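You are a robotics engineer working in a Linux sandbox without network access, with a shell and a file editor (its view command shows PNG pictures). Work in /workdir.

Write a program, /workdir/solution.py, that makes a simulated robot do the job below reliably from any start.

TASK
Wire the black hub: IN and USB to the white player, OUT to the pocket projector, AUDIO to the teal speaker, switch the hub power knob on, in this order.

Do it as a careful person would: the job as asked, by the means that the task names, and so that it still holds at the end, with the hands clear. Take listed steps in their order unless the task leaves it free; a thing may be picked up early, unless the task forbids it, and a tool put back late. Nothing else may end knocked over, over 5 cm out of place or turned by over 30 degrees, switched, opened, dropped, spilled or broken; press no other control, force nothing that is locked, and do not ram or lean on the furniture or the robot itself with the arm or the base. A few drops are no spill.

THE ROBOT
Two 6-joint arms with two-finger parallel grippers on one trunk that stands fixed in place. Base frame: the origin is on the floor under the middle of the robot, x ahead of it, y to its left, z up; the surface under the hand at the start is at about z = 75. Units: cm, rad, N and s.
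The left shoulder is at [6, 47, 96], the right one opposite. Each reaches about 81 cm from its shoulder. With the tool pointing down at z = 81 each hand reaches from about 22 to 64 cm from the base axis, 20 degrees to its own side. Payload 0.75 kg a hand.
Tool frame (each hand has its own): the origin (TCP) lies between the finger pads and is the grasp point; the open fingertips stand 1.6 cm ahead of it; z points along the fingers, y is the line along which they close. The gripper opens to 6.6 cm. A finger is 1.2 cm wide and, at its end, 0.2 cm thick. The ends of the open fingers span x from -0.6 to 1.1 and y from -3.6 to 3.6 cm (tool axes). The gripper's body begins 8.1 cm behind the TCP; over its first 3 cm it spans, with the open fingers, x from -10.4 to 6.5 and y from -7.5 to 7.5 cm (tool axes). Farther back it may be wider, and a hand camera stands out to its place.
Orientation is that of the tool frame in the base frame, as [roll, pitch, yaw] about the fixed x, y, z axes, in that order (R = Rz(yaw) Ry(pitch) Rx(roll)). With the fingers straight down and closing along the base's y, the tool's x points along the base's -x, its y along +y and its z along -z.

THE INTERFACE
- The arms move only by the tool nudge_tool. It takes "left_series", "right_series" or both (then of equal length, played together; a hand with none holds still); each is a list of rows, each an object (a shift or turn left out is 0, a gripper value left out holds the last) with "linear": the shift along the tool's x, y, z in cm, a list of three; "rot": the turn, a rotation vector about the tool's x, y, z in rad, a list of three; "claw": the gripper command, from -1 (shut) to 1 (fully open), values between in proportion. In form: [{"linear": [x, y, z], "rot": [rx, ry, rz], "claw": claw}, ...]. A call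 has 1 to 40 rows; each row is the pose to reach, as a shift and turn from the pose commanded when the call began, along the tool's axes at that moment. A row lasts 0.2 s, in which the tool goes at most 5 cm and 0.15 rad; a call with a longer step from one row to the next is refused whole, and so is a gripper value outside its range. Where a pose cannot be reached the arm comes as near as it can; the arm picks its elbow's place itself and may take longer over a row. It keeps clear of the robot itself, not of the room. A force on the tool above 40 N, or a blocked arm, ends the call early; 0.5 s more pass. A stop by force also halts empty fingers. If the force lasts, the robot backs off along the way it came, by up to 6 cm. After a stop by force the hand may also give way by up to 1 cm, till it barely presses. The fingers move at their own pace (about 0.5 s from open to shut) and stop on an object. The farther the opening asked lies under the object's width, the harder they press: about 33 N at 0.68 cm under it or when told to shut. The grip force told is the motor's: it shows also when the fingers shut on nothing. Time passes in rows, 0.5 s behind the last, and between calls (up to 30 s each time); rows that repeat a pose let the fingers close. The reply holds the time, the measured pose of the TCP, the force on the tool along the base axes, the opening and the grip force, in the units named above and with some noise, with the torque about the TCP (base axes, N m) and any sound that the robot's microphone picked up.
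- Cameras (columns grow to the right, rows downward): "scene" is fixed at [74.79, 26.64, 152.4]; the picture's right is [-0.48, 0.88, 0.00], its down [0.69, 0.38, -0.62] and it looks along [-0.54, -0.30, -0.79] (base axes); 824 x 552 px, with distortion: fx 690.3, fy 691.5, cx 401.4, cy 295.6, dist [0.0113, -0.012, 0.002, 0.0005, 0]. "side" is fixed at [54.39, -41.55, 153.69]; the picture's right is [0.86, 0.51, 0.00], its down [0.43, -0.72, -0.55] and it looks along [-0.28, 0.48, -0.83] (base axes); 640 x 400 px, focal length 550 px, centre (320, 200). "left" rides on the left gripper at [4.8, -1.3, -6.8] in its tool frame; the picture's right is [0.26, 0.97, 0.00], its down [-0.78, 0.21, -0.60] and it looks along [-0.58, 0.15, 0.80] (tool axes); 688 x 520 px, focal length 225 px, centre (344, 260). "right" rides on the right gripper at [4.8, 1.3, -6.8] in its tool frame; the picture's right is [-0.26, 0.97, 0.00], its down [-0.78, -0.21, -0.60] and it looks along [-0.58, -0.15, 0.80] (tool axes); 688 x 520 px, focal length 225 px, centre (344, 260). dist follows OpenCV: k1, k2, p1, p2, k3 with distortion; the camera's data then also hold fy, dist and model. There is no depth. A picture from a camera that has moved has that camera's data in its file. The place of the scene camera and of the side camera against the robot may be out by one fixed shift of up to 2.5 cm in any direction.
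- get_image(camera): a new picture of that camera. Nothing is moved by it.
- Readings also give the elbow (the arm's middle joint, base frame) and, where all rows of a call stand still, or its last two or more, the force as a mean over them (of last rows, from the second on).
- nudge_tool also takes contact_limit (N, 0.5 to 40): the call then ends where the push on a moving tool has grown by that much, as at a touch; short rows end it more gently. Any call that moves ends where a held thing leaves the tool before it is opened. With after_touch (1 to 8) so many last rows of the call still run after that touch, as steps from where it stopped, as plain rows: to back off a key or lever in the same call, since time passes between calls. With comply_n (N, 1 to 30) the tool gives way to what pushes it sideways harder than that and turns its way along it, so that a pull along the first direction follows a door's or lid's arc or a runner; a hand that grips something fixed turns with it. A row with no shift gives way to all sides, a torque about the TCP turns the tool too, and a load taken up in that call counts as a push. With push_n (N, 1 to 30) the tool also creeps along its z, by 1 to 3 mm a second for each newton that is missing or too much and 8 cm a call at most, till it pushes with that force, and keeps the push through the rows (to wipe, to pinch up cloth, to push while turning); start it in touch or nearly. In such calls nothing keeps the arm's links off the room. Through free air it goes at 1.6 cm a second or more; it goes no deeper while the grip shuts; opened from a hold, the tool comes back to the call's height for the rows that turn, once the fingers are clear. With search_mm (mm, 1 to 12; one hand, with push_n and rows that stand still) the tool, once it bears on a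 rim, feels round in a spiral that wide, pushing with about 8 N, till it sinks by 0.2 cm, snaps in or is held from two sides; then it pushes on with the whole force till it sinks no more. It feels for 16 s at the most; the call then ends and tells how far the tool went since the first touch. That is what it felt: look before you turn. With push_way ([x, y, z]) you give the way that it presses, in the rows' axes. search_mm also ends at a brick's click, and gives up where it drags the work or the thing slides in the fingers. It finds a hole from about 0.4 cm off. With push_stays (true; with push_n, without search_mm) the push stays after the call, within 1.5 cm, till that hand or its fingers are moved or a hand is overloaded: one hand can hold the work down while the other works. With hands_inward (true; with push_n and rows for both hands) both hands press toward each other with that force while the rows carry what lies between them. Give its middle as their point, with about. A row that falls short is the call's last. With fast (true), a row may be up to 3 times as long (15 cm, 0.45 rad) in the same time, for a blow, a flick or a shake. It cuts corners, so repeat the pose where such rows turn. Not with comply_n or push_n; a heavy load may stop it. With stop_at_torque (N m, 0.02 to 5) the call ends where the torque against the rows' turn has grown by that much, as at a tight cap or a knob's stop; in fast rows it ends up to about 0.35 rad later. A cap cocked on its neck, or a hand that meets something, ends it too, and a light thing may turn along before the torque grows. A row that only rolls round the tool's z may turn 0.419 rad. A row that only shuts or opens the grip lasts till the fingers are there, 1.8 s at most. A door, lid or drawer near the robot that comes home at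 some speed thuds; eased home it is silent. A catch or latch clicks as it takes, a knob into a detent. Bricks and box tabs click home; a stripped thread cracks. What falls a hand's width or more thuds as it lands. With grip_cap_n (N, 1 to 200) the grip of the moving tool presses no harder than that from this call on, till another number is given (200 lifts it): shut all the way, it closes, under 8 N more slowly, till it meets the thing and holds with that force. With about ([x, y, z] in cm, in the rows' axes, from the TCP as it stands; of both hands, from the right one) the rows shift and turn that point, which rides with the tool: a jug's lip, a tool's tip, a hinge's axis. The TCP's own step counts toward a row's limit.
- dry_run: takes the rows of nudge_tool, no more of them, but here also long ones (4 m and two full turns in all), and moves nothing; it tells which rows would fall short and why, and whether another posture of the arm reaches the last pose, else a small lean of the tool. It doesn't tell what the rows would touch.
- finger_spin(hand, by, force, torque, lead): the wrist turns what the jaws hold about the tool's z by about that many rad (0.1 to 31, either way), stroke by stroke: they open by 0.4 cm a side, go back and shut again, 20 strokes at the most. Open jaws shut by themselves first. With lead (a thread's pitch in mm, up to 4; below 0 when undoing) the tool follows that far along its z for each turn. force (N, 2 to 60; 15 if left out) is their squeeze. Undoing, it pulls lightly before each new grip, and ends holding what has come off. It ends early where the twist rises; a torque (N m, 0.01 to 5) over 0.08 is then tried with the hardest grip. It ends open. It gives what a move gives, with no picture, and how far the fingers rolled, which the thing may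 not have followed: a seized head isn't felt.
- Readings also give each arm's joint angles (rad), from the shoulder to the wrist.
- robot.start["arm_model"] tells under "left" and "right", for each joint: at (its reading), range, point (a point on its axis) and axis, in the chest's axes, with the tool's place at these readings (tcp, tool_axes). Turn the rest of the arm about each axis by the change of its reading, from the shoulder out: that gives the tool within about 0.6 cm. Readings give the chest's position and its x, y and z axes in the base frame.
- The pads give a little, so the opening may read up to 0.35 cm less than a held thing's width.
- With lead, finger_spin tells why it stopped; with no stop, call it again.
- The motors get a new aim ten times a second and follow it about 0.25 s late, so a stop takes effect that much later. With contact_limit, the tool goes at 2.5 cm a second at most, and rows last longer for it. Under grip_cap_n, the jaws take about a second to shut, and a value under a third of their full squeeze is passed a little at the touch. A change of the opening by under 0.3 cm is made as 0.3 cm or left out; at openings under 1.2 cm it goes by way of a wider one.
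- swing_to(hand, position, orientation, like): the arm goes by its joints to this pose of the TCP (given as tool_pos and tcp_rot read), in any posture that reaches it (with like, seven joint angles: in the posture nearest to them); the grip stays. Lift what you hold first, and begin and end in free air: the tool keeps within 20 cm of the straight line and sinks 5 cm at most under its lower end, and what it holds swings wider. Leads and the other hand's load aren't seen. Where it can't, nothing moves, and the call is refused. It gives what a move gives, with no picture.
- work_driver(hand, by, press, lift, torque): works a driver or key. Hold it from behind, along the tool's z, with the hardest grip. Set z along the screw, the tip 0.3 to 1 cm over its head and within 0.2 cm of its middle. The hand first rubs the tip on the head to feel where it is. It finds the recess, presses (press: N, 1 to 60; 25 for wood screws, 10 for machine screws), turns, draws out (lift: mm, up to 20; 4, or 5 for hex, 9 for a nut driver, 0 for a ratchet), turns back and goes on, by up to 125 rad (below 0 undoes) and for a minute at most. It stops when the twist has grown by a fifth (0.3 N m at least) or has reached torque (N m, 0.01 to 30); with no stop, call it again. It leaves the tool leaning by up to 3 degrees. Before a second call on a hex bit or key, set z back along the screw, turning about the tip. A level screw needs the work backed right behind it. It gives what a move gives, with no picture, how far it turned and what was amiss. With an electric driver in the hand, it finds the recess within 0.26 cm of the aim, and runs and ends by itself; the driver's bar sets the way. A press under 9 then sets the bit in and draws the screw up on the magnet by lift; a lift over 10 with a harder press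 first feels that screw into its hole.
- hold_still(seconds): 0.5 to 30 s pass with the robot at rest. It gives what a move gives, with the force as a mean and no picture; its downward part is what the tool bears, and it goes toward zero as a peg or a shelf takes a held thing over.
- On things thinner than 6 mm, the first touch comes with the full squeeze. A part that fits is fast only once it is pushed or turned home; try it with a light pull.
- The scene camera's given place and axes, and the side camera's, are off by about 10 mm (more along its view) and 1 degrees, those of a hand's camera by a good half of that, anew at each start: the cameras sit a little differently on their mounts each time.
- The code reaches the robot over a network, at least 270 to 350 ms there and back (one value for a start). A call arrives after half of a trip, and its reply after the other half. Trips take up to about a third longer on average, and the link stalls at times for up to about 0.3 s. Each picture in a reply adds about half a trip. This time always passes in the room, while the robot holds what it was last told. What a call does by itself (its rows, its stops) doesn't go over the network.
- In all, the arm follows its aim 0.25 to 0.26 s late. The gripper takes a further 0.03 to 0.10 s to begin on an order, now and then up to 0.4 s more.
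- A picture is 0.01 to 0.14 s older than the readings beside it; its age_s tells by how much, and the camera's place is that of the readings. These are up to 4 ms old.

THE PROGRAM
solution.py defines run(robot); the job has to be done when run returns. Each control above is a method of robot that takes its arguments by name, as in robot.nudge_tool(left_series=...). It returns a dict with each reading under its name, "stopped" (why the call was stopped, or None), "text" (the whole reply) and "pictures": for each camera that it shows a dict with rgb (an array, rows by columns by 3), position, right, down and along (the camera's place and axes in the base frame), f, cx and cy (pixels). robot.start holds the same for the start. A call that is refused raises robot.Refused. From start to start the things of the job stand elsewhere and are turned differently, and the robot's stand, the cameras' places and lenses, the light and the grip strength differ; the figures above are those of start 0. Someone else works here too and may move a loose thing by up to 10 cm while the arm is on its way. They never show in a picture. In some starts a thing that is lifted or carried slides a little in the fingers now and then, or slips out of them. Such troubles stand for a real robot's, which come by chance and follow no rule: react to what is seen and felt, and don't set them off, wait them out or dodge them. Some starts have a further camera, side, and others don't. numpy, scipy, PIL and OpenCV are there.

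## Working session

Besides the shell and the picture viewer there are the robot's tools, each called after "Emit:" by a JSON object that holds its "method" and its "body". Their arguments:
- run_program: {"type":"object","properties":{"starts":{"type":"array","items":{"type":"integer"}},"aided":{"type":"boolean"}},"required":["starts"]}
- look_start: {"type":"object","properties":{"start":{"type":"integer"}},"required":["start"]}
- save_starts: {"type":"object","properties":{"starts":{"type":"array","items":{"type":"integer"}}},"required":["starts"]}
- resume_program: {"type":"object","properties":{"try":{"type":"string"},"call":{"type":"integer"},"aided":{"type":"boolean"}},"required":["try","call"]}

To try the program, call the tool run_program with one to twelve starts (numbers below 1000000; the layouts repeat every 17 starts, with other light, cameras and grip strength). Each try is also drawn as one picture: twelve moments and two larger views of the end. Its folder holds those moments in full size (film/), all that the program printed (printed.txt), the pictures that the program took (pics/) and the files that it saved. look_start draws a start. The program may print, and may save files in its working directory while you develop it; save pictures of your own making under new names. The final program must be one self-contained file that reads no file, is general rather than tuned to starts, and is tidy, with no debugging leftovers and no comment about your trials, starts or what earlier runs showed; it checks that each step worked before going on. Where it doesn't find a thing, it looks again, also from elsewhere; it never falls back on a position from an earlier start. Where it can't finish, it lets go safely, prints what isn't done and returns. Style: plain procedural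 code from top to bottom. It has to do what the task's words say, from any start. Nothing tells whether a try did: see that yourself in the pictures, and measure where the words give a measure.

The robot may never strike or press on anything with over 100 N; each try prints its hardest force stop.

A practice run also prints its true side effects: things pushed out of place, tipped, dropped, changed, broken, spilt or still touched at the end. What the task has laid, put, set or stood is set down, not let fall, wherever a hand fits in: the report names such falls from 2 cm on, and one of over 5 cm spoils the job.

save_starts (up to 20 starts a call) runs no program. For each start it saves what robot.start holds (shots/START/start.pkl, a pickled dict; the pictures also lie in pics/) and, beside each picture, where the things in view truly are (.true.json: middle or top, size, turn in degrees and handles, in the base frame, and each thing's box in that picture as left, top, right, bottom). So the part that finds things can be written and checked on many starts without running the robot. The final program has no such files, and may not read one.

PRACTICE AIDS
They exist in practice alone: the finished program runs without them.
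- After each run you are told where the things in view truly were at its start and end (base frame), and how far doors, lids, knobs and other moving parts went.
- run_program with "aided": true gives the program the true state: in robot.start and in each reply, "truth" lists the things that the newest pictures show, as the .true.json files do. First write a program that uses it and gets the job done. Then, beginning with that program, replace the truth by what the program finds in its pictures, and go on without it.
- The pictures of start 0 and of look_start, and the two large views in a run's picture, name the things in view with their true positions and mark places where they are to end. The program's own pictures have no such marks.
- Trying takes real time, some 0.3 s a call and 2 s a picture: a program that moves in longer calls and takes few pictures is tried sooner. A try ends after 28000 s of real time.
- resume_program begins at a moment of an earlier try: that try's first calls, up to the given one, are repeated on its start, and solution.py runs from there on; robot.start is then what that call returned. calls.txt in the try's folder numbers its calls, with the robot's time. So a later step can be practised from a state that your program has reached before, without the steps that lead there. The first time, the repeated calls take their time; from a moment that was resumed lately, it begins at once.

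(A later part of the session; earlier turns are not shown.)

Emit:
{"method": "run_program", "body": {"starts": [103,106,108,109,110,112,113,114,115,118], "aided": true}}

```text
start 103: the program ran to its end; ended at 711 s after 431 calls; force stops 0; side effects: none; picture: runs/015_start103/film.png
truly, at the start (base frame, cm): red video lead middle [42.2, 3.2, 75.3]; red video plug middle [40.5, 16.3, 75.6], turned 27.0 degrees; red video plug middle [36.8, 14.4, 75.6], turned 27.0 degrees; white power lead middle [33.5, 17.7, 75.3]; white power plug middle [38.0, 30.2, 75.5], turned -1.0 degrees; white power plug middle [33.8, 30.3, 75.5], turned -1.0 degrees; blue video lead middle [39.7, -9.4, 75.3]; blue video plug middle [42.4, -22.3, 75.6], turned 165.0 degrees; blue video plug middle [38.4, -21.3, 75.6], turned 165.0 degrees; green audio lead middle [27.7, -10.6, 75.3]; green audio plug middle [32.8, -22.8, 75.6], turned -167.0 degrees; green audio plug middle [28.7, -23.8, 75.6], turned -167.0 degrees; hub power knob middle [52.0, 4.0, 82.0], turned to 0.0 degrees (shut 0.0, open 90.0); video lead plug middle [62.0, -7.0, 75.5], turned 0.0 degrees
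truly, at the end (base frame, cm): red video lead middle [32.9, 14.0, 77.3]; red video plug middle [45.0, 6.5, 79.6], turned -90.0 degrees; red video plug middle [45.0, 20.3, 79.6], turned -89.0 degrees; white power lead middle [33.0, 19.5, 77.3]; white power plug middle [45.0, 11.5, 79.6], turned -91.0 degrees; white power plug middle [45.0, 25.7, 79.6], turned -90.0 degrees; blue video lead middle [34.6, -6.2, 77.5]; blue video plug middle [45.0, -13.5, 79.6], turned -91.0 degrees; blue video plug middle [45.0, 1.5, 79.6], turned -90.0 degrees; green audio lead middle [35.6, -13.6, 77.4]; green audio plug middle [45.3, -26.5, 79.6], turned -90.0 degrees; green audio plug middle [45.3, -3.5, 79.6], turned -90.0 degrees; hub power knob middle [52.0, 4.0, 82.0], turned to 90.0 degrees (shut 0.0, open 90.0); purple swab tube middle [32.5, 57.5, 78.7], turned -90.0 degrees
truly, parts that move: hub power knob turns from 0 (shut) to 90 (open) degrees: 0 at the start, 0 to 90 on the way, 90 at the end; focus ring turns from 0 (shut) to 120 (open) degrees: 20 at the start, 20 to 20 on the way, 20 at the end
hub USB: the plug is not where it was; trying again
cpu 33

start 106: the program ran to its end; ended at 782 s after 476 calls; force stops 0; side effects: none; picture: runs/015_start106/film.png
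truly, at the start (base frame, cm): red video lead middle [46.5, 5.3, 75.3]; red video plug middle [47.7, 18.2, 75.6], turned 4.0 degrees; red video plug middle [43.5, 17.9, 75.6], turned 4.0 degrees; white power lead middle [39.1, 13.4, 75.3]; white power plug middle [37.9, 26.4, 75.5], turned 15.0 degrees; white power plug middle [33.8, 25.3, 75.5], turned 15.0 degrees; blue video lead middle [45.7, -19.1, 75.3]; blue video plug middle [47.7, -31.9, 75.6], turned 179.0 degrees; blue video plug middle [43.5, -31.9, 75.6], turned 179.0 degrees; green audio lead middle [32.6, -14.0, 75.3]; green audio plug middle [36.2, -26.7, 75.6], turned -174.0 degrees; green audio plug middle [32.0, -27.2, 75.6], turned -174.0 degrees; hub power knob middle [57.0, -1.0, 82.0], turned to 0.0 degrees (shut 0.0, open 90.0)
truly, at the end (base frame, cm): red video lead middle [38.9, 8.3, 77.6]; red video plug middle [50.0, 15.3, 79.6], turned -89.0 degrees; red video plug middle [50.0, 1.6, 79.6], turned -91.0 degrees; white power lead middle [37.8, 13.4, 77.5]; white power plug middle [50.0, 6.5, 79.6], turned -90.0 degrees; white power plug middle [50.0, 20.7, 79.6], turned -90.0 degrees; blue video lead middle [39.4, -11.7, 77.5]; blue video plug middle [50.0, -18.5, 79.5], turned -91.0 degrees; blue video plug middle [50.0, -3.6, 79.6], turned -89.0 degrees; green audio lead middle [40.6, -18.7, 77.4]; green audio plug middle [50.3, -31.5, 79.6], turned -90.0 degrees; green audio plug middle [50.3, -8.5, 79.6], turned -90.0 degrees; hub power knob middle [57.0, -1.0, 82.0], turned to 90.0 degrees (shut 0.0, open 90.0); purple swab tube middle [37.5, 52.5, 78.7], turned -90.0 degrees; blue spray bottle middle [34.5, 58.0, 79.1], turned -90.0 degrees; green lens brush middle [37.5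, 63.2, 79.4], turned -90.0 degrees
truly, parts that move: hub power knob turns from 0 (shut) to 90 (open) degrees: 0 at the start, 0 to 90 on the way, 90 at the end
cpu 31

start 108: the program ran to its end; ended at 678 s after 415 calls; force stops 0; side effects: none; picture: runs/015_start108/film.png
truly, at the start (base frame, cm): red video lead middle [36.4, 1.0, 75.4]; red video plug middle [42.9, 11.6, 75.6], turned -13.0 degrees; red video plug middle [37.7, 14.6, 75.6], turned -14.0 degrees; white power lead middle [38.2, 24.7, 75.3]; white power plug middle [45.1, 35.9, 75.5], turned -18.0 degrees; white power plug middle [41.1, 37.2, 75.5], turned -18.0 degrees; blue video lead middle [38.8, -4.8, 75.4]; blue video plug middle [40.4, -17.6, 75.6], turned 177.0 degrees; blue video plug middle [36.5, -17.6, 75.6], turned 180.0 degrees; green audio lead middle [30.7, -17.9, 75.3]; green audio plug middle [36.6, -29.7, 75.6], turned -163.0 degrees; green audio plug middle [32.6, -31.0, 75.6], turned -163.0 degrees; hub power knob middle [52.0, 4.0, 82.0], turned to 0.0 degrees (shut 0.0, open 90.0); video lead plug middle [62.0, -7.1, 75.5], turned 0.0 degrees
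truly, at the end (base frame, cm): red video lead middle [35.3, 10.6, 77.6]; red video plug middle [45.0, 20.3, 79.6], turned -89.0 degrees; red video plug middle [45.0, 6.5, 79.6], turned -91.0 degrees; white power lead middle [34.0, 18.2, 77.6]; white power plug middle [45.0, 25.7, 79.7], turned -90.0 degrees; white power plug middle [45.0, 11.5, 79.6], turned -91.0 degrees; blue video lead middle [36.4, -1.5, 77.8]; blue video plug middle [44.9, -13.3, 79.7], turned -94.0 degrees; blue video plug middle [45.0, 1.4, 79.6], turned -89.0 degrees; green audio lead middle [35.7, -15.0, 77.6]; green audio plug middle [45.3, -26.5, 79.6], turned -90.0 degrees; green audio plug middle [45.3, -3.5, 79.6], turned -90.0 degrees; hub power knob middle [52.0, 4.0, 82.0], turned to 90.0 degrees (shut 0.0, open 90.0); purple swab tube middle [32.5, 57.5, 78.7], turned -90.0 degrees; blue spray bottle middle [29.5, 63.0, 79.1], turned -90.0 degrees; green lens brush middle [32.5, 68.2, 79.4], turned -90.0 degrees
truly, parts that move: hub power knob turns from 0 (shut) to 90 (open) degrees: 0 at the start, 0 to 90 on the way, 90 at the end; focus ring turns from 0 (shut) to 120 (open) degrees: 20 at the start, 20 to 20 on the way, 20 at the end
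cpu 30

start 109: the program ran to its end; ended at 707 s after 432 calls; force stops 0; side effects: none; picture: runs/015_start109/film.png
truly, at the start (base frame, cm): red video lead middle [35.0, 1.6, 75.3]; red video plug middle [41.7, 12.7, 75.6], turned -22.0 degrees; red video plug middle [37.8, 14.3, 75.6], turned -22.0 degrees; white power lead middle [26.7, 15.7, 75.3]; white power plug middle [32.6, 27.2, 75.5], turned -18.0 degrees; white power plug middle [28.6, 28.5, 75.5], turned -18.0 degrees; blue video lead middle [41.8, -8.0, 75.3]; blue video plug middle [42.4, -21.1, 75.6], turned 169.0 degrees; blue video plug middle [38.3, -20.3, 75.6], turned 169.0 degrees; green audio lead middle [38.5, -16.1, 75.5]; green audio plug middle [35.0, -28.5, 75.6], turned 157.0 degrees; green audio plug middle [31.1, -26.9, 75.6], turned 157.0 degrees; hub power knob middle [52.0, 4.0, 82.0], turned to 0.0 degrees (shut 0.0, open 90.0)
truly, at the end (base frame, cm): red video lead middle [33.7, 13.9, 78.2]; red video plug middle [45.0, 20.2, 79.6], turned -89.0 degrees; red video plug middle [45.0, 6.5, 79.6], turned -91.0 degrees; white power lead middle [33.7, 17.3, 77.6]; white power plug middle [45.0, 25.7, 79.6], turned -90.0 degrees; white power plug middle [45.0, 11.5, 79.6], turned -89.0 degrees; blue video lead middle [35.0, -6.5, 77.5]; blue video plug middle [45.0, -13.5, 79.6], turned -90.0 degrees; blue video plug middle [45.0, 1.4, 79.6], turned -88.0 degrees; green audio lead middle [36.2, -13.0, 78.0]; green audio plug middle [45.3, -26.5, 79.6], turned -90.0 degrees; green audio plug middle [45.3, -3.5, 79.6], turned -89.0 degrees; hub power knob middle [52.0, 4.0, 82.0], turned to 90.0 degrees (shut 0.0, open 90.0); purple swab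 tube middle [32.5, 57.5, 78.7], turned -90.0 degrees; yellow cloth middle [45.9, 65.7, 76.6], its own corners [[45.9, 75.2, 75.1], [40.9, 67.6, 75.1], [41.4, 59.1, 76.1], [53.4, 69.7, 75.3]], 32% lying open
truly, parts that move: hub power knob turns from 0 (shut) to 90 (open) degrees: 0 at the start, 0 to 90 on the way, 90 at the end
cpu 30

start 110: the program ran to its end; ended at 674 s after 416 calls; force stops 0; side effects: none; picture: runs/015_start110/film.png
truly, at the start (base frame, cm): red video lead middle [40.6, 17.0, 75.3]; red video plug middle [42.7, 29.8, 75.6], turned 0.0 degrees; red video plug middle [38.5, 29.8, 75.6], turned 0.0 degrees; white power lead middle [33.0, 15.6, 75.3]; white power plug middle [33.6, 28.6, 75.5], turned 7.0 degrees; white power plug middle [29.4, 28.1, 75.5], turned 7.0 degrees; blue video lead middle [41.3, -4.2, 75.3]; blue video plug middle [40.9, -17.2, 75.6], turned 169.0 degrees; blue video plug middle [36.8, -16.4, 75.6], turned 169.0 degrees; green audio lead middle [32.6, -16.4, 75.3]; green audio plug middle [37.1, -29.0, 75.6], turned -174.0 degrees; green audio plug middle [32.9, -29.4, 75.6], turned -174.0 degrees; hub power knob middle [52.0, 4.0, 82.0], turned to 0.0 degrees (shut 0.0, open 90.0); video lead plug middle [62.0, -7.0, 75.5], turned 0.0 degrees
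truly, at the end (base frame, cm): red video lead middle [38.9, 10.2, 77.8]; red video plug middle [45.0, 20.3, 79.6], turned -90.0 degrees; red video plug middle [45.0, 6.5, 79.6], turned -90.0 degrees; white power lead middle [32.8, 18.5, 77.3]; white power plug middle [45.0, 11.5, 79.5], turned -90.0 degrees; white power plug middle [45.0, 25.7, 79.5], turned -90.0 degrees; blue video lead middle [39.5, -1.6, 77.8]; blue video plug middle [45.0, -13.5, 79.6], turned -90.0 degrees; blue video plug middle [45.0, 1.5, 79.6], turned -89.0 degrees; green audio lead middle [35.8, -14.9, 77.6]; green audio plug middle [45.3, -26.5, 79.6], turned -90.0 degrees; green audio plug middle [45.3, -3.5, 79.6], turned -90.0 degrees; hub power knob middle [52.0, 4.0, 82.0], turned to 90.0 degrees (shut 0.0, open 90.0); purple swab tube middle [32.5, 57.5, 78.7], turned -90.0 degrees; blue spray bottle middle [29.5, 63.0, 79.1], turned -90.0 degrees; green lens brush middle [32.5, 68.2, 79.4], turned -90.0 degrees
truly, parts that move: hub power knob turns from 0 (shut) to 90 (open) degrees: 0 at the start, 0 to 90 on the way, 90 at the end; focus ring turns from 0 (shut) to 120 (open) degrees: 20 at the start, 20 to 20 on the way, 20 at the end
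cpu 30

start 112: the program ran to its end; ended at 704 s after 425 calls; force stops 0; side effects: none; picture: runs/015_start112/film.png
truly, at the start (base frame, cm): red video lead middle [41.9, 10.8, 75.3]; red video plug middle [42.3, 23.8, 75.6], turned 8.0 degrees; red video plug middle [38.1, 23.2, 75.6], turned 8.0 degrees; white power lead middle [34.6, 19.5, 75.3]; white power plug middle [35.6, 32.6, 75.5], turned 9.0 degrees; white power plug middle [31.4, 31.9, 75.5], turned 9.0 degrees; blue video lead middle [39.7, -7.0, 75.3]; blue video plug middle [41.2, -20.1, 75.6], turned 166.0 degrees; blue video plug middle [37.1, -19.1, 75.6], turned 166.0 degrees; green audio lead middle [24.6, -9.8, 74.8]; green audio plug middle [31.7, -20.8, 75.6], turned -155.0 degrees; green audio plug middle [27.9, -22.6, 75.6], turned -155.0 degrees; hub power knob middle [52.0, 4.0, 82.0], turned to 0.0 degrees (shut 0.0, open 90.0); cross-head screwdriver middle [72.5, 21.5, 76.1], turned 85.0 degrees; bit stand middle [67.5, 10.0, 75.8], turned -90.0 degrees; tin lid middle [68.5, 4.5, 77.0], turned -90.0 degrees
truly, at the end (base frame, cm): red video lead middle [40.5, 9.1, 77.9]; red video plug middle [45.0, 6.5, 79.6], turned -90.0 degrees; red video plug middle [45.0, 20.3, 79.6], turned -90.0 degrees; white power lead middle [33.8, 18.5, 77.6]; white power plug middle [45.0, 25.7, 79.6], turned -90.0 degrees; white power plug middle [45.0, 11.5, 79.6], turned -91.0 degrees; blue video lead middle [33.9, -5.3, 77.2]; blue video plug middle [44.9, -13.3, 79.5], turned -95.0 degrees; blue video plug middle [45.0, 1.4, 79.5], turned -89.0 degrees; green audio lead middle [35.8, -14.9, 77.6]; green audio plug middle [45.3, -26.5, 79.6], turned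 -90.0 degrees; green audio plug middle [45.3, -3.5, 79.6], turned -90.0 degrees; hub power knob middle [52.0, 4.0, 82.0], turned to 90.0 degrees (shut 0.0, open 90.0); purple swab tube middle [32.5, 57.5, 78.7], turned -90.0 degrees; blue spray bottle middle [29.5, 63.0, 79.1], turned -90.0 degrees; green lens brush middle [32.5, 68.2, 79.4], turned -90.0 degrees
truly, parts that move: hub power knob turns from 0 (shut) to 90 (open) degrees: 0 at the start, 0 to 90 on the way, 90 at the end
cpu 30

start 113: the program ran to its end; ended at 702 s after 428 calls; force stops 0; side effects: none; picture: runs/015_start113/film.png
truly, at the start (base frame, cm): red video lead middle [37.9, -2.1, 75.4]; red video plug middle [42.5, 9.7, 75.6], turned -9.0 degrees; red video plug middle [38.1, 11.2, 75.6], turned -10.0 degrees; white power lead middle [38.6, 17.2, 75.3]; white power plug middle [42.8, 29.5, 75.5], turned -10.0 degrees; white power plug middle [38.6, 30.3, 75.5], turned -10.0 degrees; blue video lead middle [39.5, -12.1, 75.4]; blue video plug middle [41.3, -25.0, 75.6], turned 176.0 degrees; blue video plug middle [36.9, -24.7, 75.6], turned 179.0 degrees; green audio lead middle [36.9, -21.9, 75.4]; green audio plug middle [36.8, -35.2, 75.6], turned 170.0 degrees; green audio plug middle [32.7, -34.3, 75.6], turned 171.0 degrees; hub power knob middle [52.0, -1.0, 82.0], turned to 0.0 degrees (shut 0.0, open 90.0); cross bit middle [67.5, 5.0, 77.1], turned -90.0 degrees
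truly, at the end (base frame, cm): red video lead middle [34.2, 4.2, 77.5]; red video plug middle [45.0, 1.5, 79.6], turned -89.0 degrees; red video plug middle [45.0, 15.3, 79.6], turned -89.0 degrees; white power lead middle [34.6, 12.6, 77.7]; white power plug middle [45.0, 20.7, 79.6], turned -89.0 degrees; white power plug middle [45.0, 6.5, 79.6], turned -91.0 degrees; blue video lead middle [35.2, -8.8, 77.5]; blue video plug middle [45.0, -18.5, 79.6], turned -91.0 degrees; blue video plug middle [45.0, -3.5, 79.6], turned -89.0 degrees; green audio lead middle [34.8, -17.5, 77.8]; green audio plug middle [45.3, -8.5, 79.6], turned -90.0 degrees; green audio plug middle [45.3, -31.5, 79.5], turned -91.0 degrees; hub power knob middle [52.0, -1.0, 82.0], turned to 90.0 degrees (shut 0.0, open 90.0); purple swab tube middle [32.5, 52.5, 78.7], turned -90.0 degrees; blue spray bottle middle [29.5, 58.0, 79.1], turned -90.0 degrees; green lens brush middle [32.5, 63.2, 79.4], turned -90.0 degrees
truly, parts that move: hub power knob turns from 0 (shut) to 90 (open) degrees: 0 at the start, 0 to 90 on the way, 90 at the end; focus ring turns from 0 (shut) to 120 (open) degrees: 20 at the start, 20 to 20 on the way, 20 at the end
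cpu 32

start 114: the program ran to its end; ended at 712 s after 451 calls; force stops 0; side effects: none; picture: runs/015_start114/film.png
truly, at the start (base frame, cm): red video lead middle [42.5, 16.2, 75.3]; red video plug middle [41.9, 29.4, 75.6], turned 17.0 degrees; red video plug middle [37.9, 28.1, 75.6], turned 17.0 degrees; white power lead middle [30.1, 10.7, 75.3]; white power plug middle [33.4, 23.3, 75.5], turned -5.0 degrees; white power plug middle [29.2, 23.6, 75.5], turned -5.0 degrees; blue video lead middle [40.0, -11.3, 75.3]; blue video plug middle [42.7, -24.0, 75.6], turned -178.0 degrees; blue video plug middle [38.5, -24.2, 75.6], turned -178.0 degrees; green audio lead middle [25.2, -11.8, 75.1]; green audio plug middle [32.8, -22.6, 75.6], turned -154.0 degrees; green audio plug middle [29.0, -24.4, 75.6], turned -154.0 degrees; hub power knob middle [52.0, 4.0, 82.0], turned to 0.0 degrees (shut 0.0, open 90.0); video lead plug middle [62.0, -7.0, 75.5], turned 0.0 degrees
truly, at the end (base frame, cm): red video lead middle [33.8, 12.8, 77.5]; red video plug middle [45.0, 20.1, 79.6], turned -86.0 degrees; red video plug middle [45.0, 6.6, 79.6], turned -91.0 degrees; white power lead middle [33.7, 18.5, 77.5]; white power plug middle [45.0, 25.7, 79.6], turned -90.0 degrees; white power plug middle [45.0, 11.5, 79.6], turned -90.0 degrees; blue video lead middle [33.9, -5.8, 77.5]; blue video plug middle [45.0, -13.5, 79.6], turned -91.0 degrees; blue video plug middle [45.0, 1.5, 79.6], turned -90.0 degrees; green audio lead middle [34.8, -15.3, 78.1]; green audio plug middle [45.3, -26.5, 79.6], turned -69.0 degrees; green audio plug middle [45.3, -3.5, 79.6], turned -90.0 degrees; hub power knob middle [52.0, 4.0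, 82.0], turned to 90.0 degrees (shut 0.0, open 90.0); purple swab tube middle [32.5, 57.5, 78.7], turned -90.0 degrees; blue spray bottle middle [29.5, 63.0, 79.1], turned -90.0 degrees; green lens brush middle [32.5, 68.2, 79.4], turned -90.0 degrees
truly, parts that move: hub power knob turns from 0 (shut) to 90 (open) degrees: 0 at the start, 0 to 90 on the way, 90 at the end
cpu 30

start 115: the program ran to its end; ended at 770 s after 463 calls; force stops 0; side effects: none; picture: runs/015_start115/film.png
truly, at the start (base frame, cm): red video lead middle [39.2, 7.2, 75.3]; red video plug middle [42.7, 19.7, 75.6], turned -6.0 degrees; red video plug middle [38.5, 20.2, 75.6], turned -6.0 degrees; white power lead middle [33.8, 16.6, 75.3]; white power plug middle [39.8, 28.4, 75.5], turned -9.0 degrees; white power plug middle [35.6, 29.0, 75.5], turned -9.0 degrees; blue video lead middle [38.7, -16.3, 75.3]; blue video plug middle [41.8, -28.9, 75.6], turned -176.0 degrees; blue video plug middle [37.6, -29.2, 75.6], turned -176.0 degrees; green audio lead middle [27.5, -13.2, 75.3]; green audio plug middle [30.8, -26.0, 75.6], turned -175.0 degrees; green audio plug middle [26.6, -26.3, 75.6], turned -175.0 degrees; hub power knob middle [52.0, 4.0, 82.0], turned to 0.0 degrees (shut 0.0, open 90.0); video lead plug middle [62.0, -7.0, 75.5], turned 0.0 degrees
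truly, at the end (base frame, cm): red video lead middle [33.7, 13.5, 77.4]; red video plug middle [45.0, 20.3, 79.6], turned -90.0 degrees; red video plug middle [44.9, 6.6, 79.5], turned -92.0 degrees; white power lead middle [32.9, 19.6, 77.5]; white power plug middle [45.0, 11.5, 79.6], turned -90.0 degrees; white power plug middle [45.0, 25.7, 79.6], turned -90.0 degrees; blue video lead middle [34.4, -6.4, 77.5]; blue video plug middle [45.0, -13.3, 79.6], turned -94.0 degrees; blue video plug middle [45.0, 1.5, 79.6], turned -89.0 degrees; green audio lead middle [35.6, -13.7, 77.5]; green audio plug middle [45.3, -26.5, 79.6], turned -90.0 degrees; green audio plug middle [45.3, -3.5, 79.6], turned -90.0 degrees; hub power knob middle [52.0, 4.0, 82.0], turned to 90.0 degrees (shut 0.0, open 90.0); purple swab tube middle [32.5, 57.5, 78.7], turned -90.0 degrees; blue spray bottle middle [29.5, 63.0, 79.1], turned -90.0 degrees; green lens brush middle [32.5, 68.2, 79.4], turned -90.0 degrees
truly, parts that move: hub power knob turns from 0 (shut) to 90 (open) degrees: 0 at the start, 0 to 90 on the way, 90 at the end; top desk pedestal drawer slides from 0 (shut) to 455 (open) mm: 0 at the start, 0 to 0 on the way, 0 at the end
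hub USB: the move with the plug was stopped; trying again
cpu 34

start 118: the program ran to its end; ended at 752 s after 442 calls; force stops 0; side effects: none; picture: runs/015_start118/film.png
truly, at the start (base frame, cm): red video lead middle [33.5, 9.6, 75.3]; red video plug middle [41.5, 19.8, 75.6], turned -29.0 degrees; red video plug middle [37.8, 21.8, 75.6], turned -29.0 degrees; white power lead middle [24.8, 15.0, 75.2]; white power plug middle [32.1, 25.7, 75.5], turned -25.0 degrees; white power plug middle [28.3, 27.5, 75.5], turned -25.0 degrees; blue video lead middle [37.4, -18.0, 75.3]; blue video plug middle [41.1, -30.5, 75.6], turned -173.0 degrees; blue video plug middle [36.9, -31.0, 75.6], turned -173.0 degrees; green audio lead middle [28.1, -11.7, 75.3]; green audio plug middle [34.1, -23.4, 75.6], turned -162.0 degrees; green audio plug middle [30.1, -24.7, 75.6], turned -162.0 degrees; hub power knob middle [52.0, 4.0, 82.0], turned to 0.0 degrees (shut 0.0, open 90.0); video lead plug middle [62.0, -7.1, 75.5], turned 0.0 degrees; cross bit middle [67.5, 10.0, 77.1], turned -90.0 degrees
truly, at the end (base frame, cm): red video lead middle [33.8, 13.9, 78.2]; red video plug middle [45.0, 20.3, 79.6], turned -90.0 degrees; red video plug middle [45.0, 6.5, 79.6], turned -90.0 degrees; white power lead middle [33.7, 17.3, 77.6]; white power plug middle [45.1, 25.7, 79.6], turned -90.0 degrees; white power plug middle [45.0, 11.5, 79.6], turned -90.0 degrees; blue video lead middle [34.5, -6.5, 77.6]; blue video plug middle [45.0, -13.5, 79.6], turned -91.0 degrees; blue video plug middle [45.0, 1.4, 79.6], turned -89.0 degrees; green audio lead middle [35.6, -13.8, 77.5]; green audio plug middle [45.3, -26.5, 79.6],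 turned -90.0 degrees; green audio plug middle [45.3, -3.5, 79.6], turned -90.0 degrees; hub power knob middle [52.0, 4.0, 82.0], turned to 90.0 degrees (shut 0.0, open 90.0)
truly, parts that move: hub power knob turns from 0 (shut) to 90 (open) degrees: 0 at the start, 0 to 90 on the way, 90 at the end; focus ring turns from 0 (shut) to 120 (open) degrees: 20 at the start, 20 to 20 on the way, 20 at the end
player VIDEO: the plug has turned in the fingers; trying again
cpu 33
```

```bash
cd /workdir && ls && cat mk.sh rep.sh && wc -l src/*.py && ./rep.sh 015 200 | head -150
```

```text
D.pkl
M.pkl
M2.pkl
__pycache__
am.py
ba.py
base.py
ds.py
geo.py
init_e.pkl
keep_v1.py
kin.py
mk.sh
mk2.py
mont.py
pics
pv.py
rep.sh
runs
shots
show.py
solution.py
src
start0
t10.py
t11.py
t12.py
t13.py
t14.py
t15.py
t16.py
t17.py
t18.py
t19.py
t2.py
t20.py
t3.py
t4.py
t5.py
t6.py
t7.py
t8.py
t9.py
t_stiff.py
tab.py
v
vis.py
#!/bin/bash
cd /workdir/src; cat a_head.py b_arm.py c_board.py d_survey.py e_plugs.py f_job.py $X dev.py > ../solution.py
if [ -n "$1" ]; then echo "RESUME = '$(ls /workdir/runs/$1)'" >> ../solution.py; fi
python3 -m py_compile ../solution.py
#!/bin/bash
# rep.sh RUNPREFIX
for d in runs/$1_start*; do echo "== $d $(tail -1 $d/notes.txt | cut -d' ' -f1-2)"; grep -E "PLAN|RESULT|MISS|PUTDOWN|STOP|SHOVE|PINCH|TROUBLE|Error|thud|knob " $d/notes.txt | sed -E 's/np.float64//g' | cut -c1-${2:-150}; done
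   65 src/a_head.py
  238 src/b_arm.py
  228 src/c_board.py
   39 src/d_survey.py
   69 src/dev.py
  248 src/e_plugs.py
  551 src/f_job.py
   24 src/x0.py
   64 src/x1.py
   35 src/x2.py
   18 src/x3.py
   34 src/x4.py
   25 src/x5.py
   12 src/x6.py
 1650 total
== runs/015_start103 430 706s
40 73s PLAN red hub IN direct left [18 0] 1.50 False ([-7.05 13.82 0.62] rpy [-0 0 117] 0.84)
69 122s RESULT hub IN snap 18 [0.9 0.89 0.88 0.59 0.47 0.22 0.05]
81 139s PLAN red player VIDEO direct left [10 0] 1.50 False ([-10.71 11.73 0.64] rpy [0 -0 115] 0.83)
110 187s RESULT player VIDEO snap 18 [0.93 0.88 0.8 0.66 0.51 0.25 -0.03]
122 204s PLAN white hub USB direct left [25 0] 1.50 False ([-12.91 28.07 0.99] rpy [36 2 87] 0.83 RAISED)
129 218s MISS white the plug is not where it was
136 231s PLAN white hub USB direct left [25 0] 2.00 False ([-8.79 27.98 0.6] rpy [0 0 89] 0.90)
165 279s RESULT hub USB snap 18 [0.84 0.73 0.71 0.64 0.55 0.51 -0.01]
177 295s PLAN white player USB direct left [25 0] 1.50 False ([-12.04 27.84 0.61] rpy [0 0 67] 0.92)
206 342s RESULT player USB snap 18 [0.62 0.56 0.35 0.29 0.1 0.08 -0.34]
219 364s PLAN blue hub OUT direct right [25 0] 1.50 False ([-8.96 -26.83 1.37] rpy [2 -14 -107] 0.90 RAISED)
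245 407s RESULT hub OUT NO 9 [0.86 0.85 0.87 0.86]
262 431s RESULT hub OUT snap 18 [0.9 0.86 0.71 0.68 0.56 0.52 0.07]
274 449s PLAN blue projector VIDEO direct right [25 0] 2.00 False ([-6.87 -20.26 1.4] rpy [5 -13 -85] 0.90 RAISED)
303 495s RESULT projector VIDEO snap 18 [0.93 0.81 0.74 0.67 0.63 0.52 0.07]
315 512s PLAN green hub AUDIO direct right [25 0] 1.50 False ([-17.77 -29.31 0.62] rpy [-0 0 -77] 0.94)
348 564s RESULT hub AUDIO snap 21 [1.18 1 0.88 0.71 0.55 0.44 0.38 -0.26]
360 582s PLAN green speaker AUDIO direct right [25 0] 2.00 False ([-15.05 -23.27 0.6] rpy [-0 0 -87] 0.93)
394 636s RESULT speaker AUDIO snap 24 [1.24 1.21 1.08 0.92 0.63 0.5 0.43 0.37 -0.42]
420 685s knob left [20 -43.24 48.7] 46.94 [0]
430 706s knob left [20 -43.24 48.7] -44.98 [90]
== runs/015_start106 475 776s
40 76s PLAN red hub IN direct left [25 0] 1.50 False ([-8.37 20.67 0.61] rpy [0 -0 94] 0.86)
66 120s RESULT hub IN NO 9 [0.85 0.85 0.83 0.82]
80 139s RESULT hub IN NO 9 [0.88 0.86 0.86 0.85]
97 164s RESULT hub IN snap 18 [0.89 0.88 0.69 0.68 0.66 0.61 0.04]
109 183s PLAN red player VIDEO direct left [25 0] 1.50 False ([-4.04 20.5 0.58] rpy [-3 1 88] 0.92 RAISED)
138 230s RESULT player VIDEO snap 18 [0.79 0.65 0.61 0.53 0.41 0.15 -0.06]
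150 248s PLAN white hub USB direct left [25 0] 1.50 False ([-14.36 29.05 0.58] rpy [-0 0 105] 0.91)
179 296s RESULT hub USB snap 18 [0.9 0.88 0.69 0.65 0.59 0.32 0.03]
191 314s PLAN white player USB direct left [25 0] 1.50 False ([-16.59 23.31 0.6] rpy [0 0 73] 0.94)
220 363s RESULT player USB snap 18 [0.87 0.86 0.77 0.61 0.47 0.45 0.02]
233 385s PLAN blue hub OUT direct right [25 0] 1.50 False ([-8.33 -32.61 0.61] rpy [1 0 -90] 0.91)
263 435s RESULT hub OUT snap 21 [0.79 0.67 0.59 0.54 0.41 0.33 0.07 -0.16]
275 453s PLAN blue projector VIDEO direct right [25 0] 1.50 False ([-6.35 -12.74 0.61] rpy [2 -2 -71] 0.92 RAISED)
304 501s RESULT projector VIDEO snap 18 [0.81 0.7 0.64 0.59 0.5 0.44 0.08]
316 518s PLAN green hub AUDIO direct right [25 0] 1.50 False ([-19.65 -27.77 0.61] rpy [-0 -0 -84] 0.93)
350 572s RESULT hub AUDIO snap 24 [1.27 1.26 1.22 0.91 0.62 0.45 0.37 0.11 -0.05]
362 589s PLAN green speaker AUDIO direct right [25 0] 2.00 False ([-16.18 -22.33 0.61] rpy [0 0 -93] 0.94)
391 636s RESULT speaker AUDIO NO 9 [1.39 1.4 1.4 1.4]
408 659s RESULT speaker AUDIO NO 9 [1.42 1.42 1.42 1.42]
430 691s RESULT speaker AUDIO snap 24 [1.1 1.03 1 0.89 0.66 0.56 0.48 0.46 -0.27]
455 737s knob right [38 41.57 25.78] 45.69 [0]
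465 757s knob right [38 41.57 25.78] -7.09 [52.5]
475 776s knob right [38 41.57 25.78] -45.49 [90]
== runs/015_start108 414 673s
40 73s PLAN red hub IN direct left [25 0] 1.50 False ([-8.63 12.37 0.58] rpy [0 -0 76] 0.92)
69 120s RESULT hub IN snap 18 [0.91 0.91 0.7 0.61 0.53 0.31 0.07]
81 138s PLAN red player VIDEO direct left [10 -4.58] 1.50 False ([-3.21 9.15 0.59] rpy [-0 -0 70] 0.92)
110 184s RESULT player VIDEO snap 18 [0.87 0.86 0.69 0.67 0.5 0.26 0.05]
122 201s PLAN white hub USB direct left [25 0] 1.50 False ([-5.09 34.88 0.53] rpy [-0 -0 72] 0.89)
151 246s RESULT hub USB snap 18 [0.9 0.78 0.71 0.61 0.45 0.28 -0.01]
163 264s PLAN white player USB direct left [25 0] 1.50 False ([-4.8 26.82 0.59] rpy [-1 -0 68] 0.92 RAISED)
189 304s RESULT player USB NO 9 [0.84 0.82 0.82 0.82]
206 327s RESULT player USB snap 18 [0.71 0.64 0.6 0.5 0.36 0.19 -0.06]
219 349s PLAN blue hub OUT direct right [18 0] 1.50 False ([-12.19 -12.91 1.22] rpy [4 -15 -78] 0.93 RAISED)
248 395s RESULT hub OUT snap 18 [0.91 0.73 0.66 0.61 0.57 0.43 0.13]
260 414s PLAN blue projector VIDEO direct right [18 0] 2.00 False ([-8.5 -12.18 0.6] rpy [-0 -0 -80] 0.91)
289 461s RESULT projector VIDEO snap 18 [0.85 0.81 0.7 0.65 0.58 0.48 0.13]
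300 477s PLAN green hub AUDIO direct right [25 0] 1.50 False ([-13.8 -36.42 0.62] rpy [-0 -0 -73] 0.96)
333 530s RESULT hub AUDIO snap 21 [1.06 0.99 0.86 0.54 0.44 0.37 0.34 -0.29]
345 548s PLAN green speaker AUDIO direct right [25 0] 1.50 False ([-13.29 -23.98 0.6] rpy [0 0 -80] 0.96)
377 600s RESULT speaker AUDIO snap 18 [0.8 0.69 0.6 0.51 0.37 0.32 -0.07]
404 652s knob left [20 -43.24 48.7] 45.23 [0]
414 673s knob left [20 -43.24 48.7] -45.08 [90]
== runs/015_start109 431 702s
40 76s PLAN red hub IN direct left [25 0] 1.50 False ([-8.37 11.9 0.65] rpy [-0 0 68] 0.91)
70 123s RESULT hub IN snap 21 [0.91 0.92 0.88 0.64 0.54 0.41 0.3 0.02]
82 141s PLAN red player VIDEO direct left [18 0] 1.50 False ([-4.4 10.28 0.64] rpy [-0 0 64] 0.96)
110 188s RESULT player VIDEO snap 15 [0.84 0.83 0.7 0.52 0.41 0.05]
122 205s PLAN white hub USB direct left [25 0] 1.50 False ([-17.57 26.2 0.59] rpy [-1 1 72] 0.91)
150 249s RESULT hub USB snap 15 [0.86 0.79 0.69 0.56 0.44 0.1]
162 266s PLAN white player USB direct left [25 0] 1.50 False ([-14.15 23.48 0.58] rpy [-0 0 82] 0.93)
190 313s RESULT player USB snap 15 [0.73 0.7 0.6 0.38 0.32 -0.06]
203 334s PLAN blue hub OUT direct right [25 0] 1.50 False ([-8.84 -25.75 1.17] rpy [3 -13 -102] 0.88 RAISED)
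232 382s RESULT hub OUT snap 18 [0.91 0.9 0.73 0.62 0.59 0.32 0.04]
244 400s PLAN blue projector VIDEO direct right [25 0] 1.50 False ([-5.4 -22.59 1.31] rpy [5 -14 -99] 0.93 RAISED)
274 450s RESULT projector VIDEO snap 21 [0.91 0.85 0.75 0.62 0.56 0.4 0.26 0.01]
286 467s PLAN green hub AUDIO direct right [25 0] 1.50 False ([-15.7 -26.03 0.61] rpy [0 0 -96] 0.94)
317 517s RESULT hub AUDIO snap 15 [1.02 1 0.82 0.59 0.41 0.06]
329 535s PLAN green speaker AUDIO direct right [25 0] 2.00 False ([-10.7 -20.11 1.49] rpy [3 -6 -84] 0.94 RAISED)
358 582s RESULT speaker AUDIO NO 9 [1.72 1.75 1.75 1.73]
375 606s RESULT speaker AUDIO NO 9 [1.73 1.75 1.75 1.72]
395 632s RESULT speaker AUDIO snap 18 [1.28 1.23 1.13 0.97 0.85 0.53 0.27]
421 681s knob left [20 -43.48 48.7] 46.01 [0]
431 702s knob left [20 -43.48 48.7] -47.13 [90]
== runs/015_start110 415 669s
40 73s PLAN red hub IN direct left [25 0] 1.50 False ([-8.27 27.58 0.61] rpy [-0 0 90] 0.92)
68 118s RESULT hub IN snap 15 [0.92 0.92 0.9 0.64 0.54 0.15]
80 136s PLAN red player VIDEO direct left [25 0] 2.00 False ([-3.95 27.28 0.63] rpy [-0 -0 78] 0.93)
109 181s RESULT player VIDEO snap 18 [0.85 0.84 0.72 0.61 0.56 0.35 0.03]
121 198s PLAN white hub USB direct left [25 0] 1.50 False ([-13.46 26.37 0.61] rpy [-0 0 96] 0.88)
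147 240s RESULT hub USB NO 9 [0.96 0.83 0.79 0.77]
164 262s RESULT hub USB snap 18 [0.86 0.77 0.72 0.67 0.6 0.39 0.13]
176 279s PLAN white player USB direct left [25 0] 1.50 False ([-16.93 23.58 0.65] rpy [-1 0 76] 0.93 RAISED)
205 325s RESULT player USB snap 18 [0.86 0.8 0.78 0.69 0.57 0.38 0.14]
218 346s PLAN blue hub OUT direct right [25 0] 2.00 False ([-10.38 -22.5 0.6] rpy [0 0 -100] 0.90)
247 394s RESULT hub OUT snap 18 [0.84 0.84 0.68 0.58 0.54 0.4 0.01]
259 411s PLAN blue projector VIDEO direct right [25 0] 2.00 False ([-6.66 -24.6 0.69] rpy [2 -1 -87] 0.92 RAISED)
287 457s RESULT projector VIDEO snap 15 [0.88 0.78 0.69 0.57 0.41 0.06]
299 474s PLAN green hub AUDIO direct right [25 0] 1.50 False ([-13.79 -34.9 0.63] rpy [0 0 -84] 0.96)
331 525s RESULT hub AUDIO snap 18 [0.93 0.9 0.82 0.57 0.43 0.37 -0.17]
343 542s PLAN green speaker AUDIO direct right [25 0] 1.50 False ([-12.29 -24.24 0.6] rpy [-0 -0 -83] 0.95)
379 599s RESULT speaker AUDIO snap 30 [1.28 1.25 1.09 0.8 0.63 0.51 0.36 0.23 0.15 0.13 -0.96]
405 648s knob left [26 -42.82 48.7] 46.25 [0]
415 669s knob left [26 -42.82 48.7] -45.60 [90]
== runs/015_start112 424 699s
40 74s PLAN red hub IN direct left [25 -4.58] 1.50 False ([-4.74 21.5 0.62] rpy [-0 0 98] 0.88)
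69 123s RESULT hub IN snap 18 [0.96 0.95 0.74 0.7 0.68 0.68 0.06]
81 141s PLAN red player VIDEO direct left [25 0] 1.50 False ([-7.35 13.55 0.65] rpy [0 0 95] 0.85)
111 190s RESULT player VIDEO snap 21 [0.91 0.89 0.75 0.67 0.63 0.49 0.3 0.04]
123 208s PLAN white hub USB direct left [25 0] 1.50 False ([-15.63 29.69 0.59] rpy [-0 0 99] 0.87)
153 256s RESULT hub USB snap 21 [0.9 0.88 0.66 0.65 0.61 0.42 0.26 0.05]
165 274s PLAN white player USB direct left [25 0] 1.50 False ([-11.56 25.2 0.71] rpy [1 0 78] 0.93 RAISED)
195 324s RESULT player USB snap 21 [1.02 0.88 0.81 0.79 0.7 0.58 0.54 0.1]
208 345s PLAN blue hub OUT direct right [25 0] 1.50 False ([-10.18 -24.74 0.63] rpy [1 -0 -104] 0.87)
237 396s RESULT hub OUT snap 18 [0.95 0.8 0.76 0.67 0.64 0.61 0.13]
249 414s PLAN blue projector VIDEO direct right [25 0] 1.50 False ([-6.77 -17.51 0.6] rpy [0 0 -71] 0.91)
278 462s RESULT projector VIDEO snap 18 [0.9 0.79 0.73 0.69 0.66 0.61 0.14]
290 479s PLAN green hub AUDIO direct right [25 0] 1.50 False ([-18.3 -27.92 0.59] rpy [0 -0 -65] 0.91)
319 524s RESULT hub AUDIO NO 9 [1.2 1.21 1.19 1.17]
340 553s RESULT hub AUDIO snap 21 [1 0.96 0.78 0.58 0.44 0.33 0.13 -0.12]
352 570s PLAN green speaker AUDIO direct right [25 0] 2.00 False ([-14.78 -25.21 0.6] rpy [-0 0 -83] 0.93)
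387 627s RESULT speaker AUDIO snap 27 [1.2 0.97 0.91 0.75 0.61 0.52 0.48 -0.01 -0.04 -0.95]
414 678s knob left [26 -42.98 48.7] 46.84 [0]
424 699s knob left [26 -42.98 48.7] -45.91 [90]
== runs/015_start113 427 697s
40 74s PLAN red hub IN direct left [25 0] 1.50 False ([-3.96 12.49 0.57] rpy [-0 0 80] 0.92)
68 120s RESULT hub IN snap 15 [0.88 0.87 0.65 0.58 0.5 0.05]
80 138s PLAN red player VIDEO direct left [25 0] 1.50 False ([-8.52 13 0.55] rpy [-0 -0 81] 0.78)
108 184s RESULT player VIDEO snap 15 [0.92 0.89 0.69 0.57 0.46 0.08]
120 202s PLAN white hub USB direct left [25 0] 1.50 False ([-7.77 32.98 0.49] rpy [-0 -0 81] 0.87)
146 243s RESULT hub USB NO 9 [0.86 0.88 0.88 0.87]
163 267s RESULT hub USB snap 18 [0.81 0.79 0.61 0.48 0.34 0.32 -0.06]
175 284s PLAN white player USB direct left [25 0] 1.50 False ([-6.03 25.55 0.53] rpy [-0 -0 68] 0.89)
204 330s RESULT player USB snap 18 [0.68 0.61 0.44 0.31 0.08 -0.03 -0.23]
217 351s PLAN blue hub OUT direct right [25 0] 2.00 False ([-10.47 -22.23 0.38] rpy [2 1 -78] 0.79 RAISED)
247 400s RESULT hub OUT snap 21 [0.9 0.73 0.65 0.63 0.6 0.47 0.21 -0.02]
259 419s PLAN blue projector VIDEO direct right [25 0] 1.50 False ([-7.77 -14.07 0.44] rpy [1 1 -71] 0.91 RAISED)
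287 464s RESULT projector VIDEO snap 15 [0.81 0.72 0.68 0.56 0.37 0.08]
299 482s PLAN green hub AUDIO direct right [25 0] 1.50 False ([-12.79 -26.95 0.6] rpy [0 -0 -92] 0.94)
332 535s RESULT hub AUDIO snap 21 [1.21 1.22 1.21 0.75 0.6 0.51 0.48 -0.19]
344 552s PLAN green speaker AUDIO direct right [25 0] 1.50 False ([-14.65 -26.06 1.47] rpy [4 -12 -104] 0.84 RAISED)
377 605s STOPPED stopped in row 3 (right hand): the held thing left the tool; the commanded pose is now the measured one
377 605s RESULT speaker AUDIO NO 21 [1.16 1.08 1.07 0.94 0.75 0.64 0.46 -0.87]
382 612s SHOVE speaker AUDIO 0.24 {'hand': 'right', 'tilt': (0.4363323129985824), 'lean': 0, 'back': 4.4, 'reversed': False}
391 627s RESULT speaker AUDIO snap 18 [0.23 0.23 0.18 -0.06]
417 675s knob right [38 44.55 48.7] 45.03 [0]
427 697s knob right [38 44.55 48.7] -45.37 [90]
```

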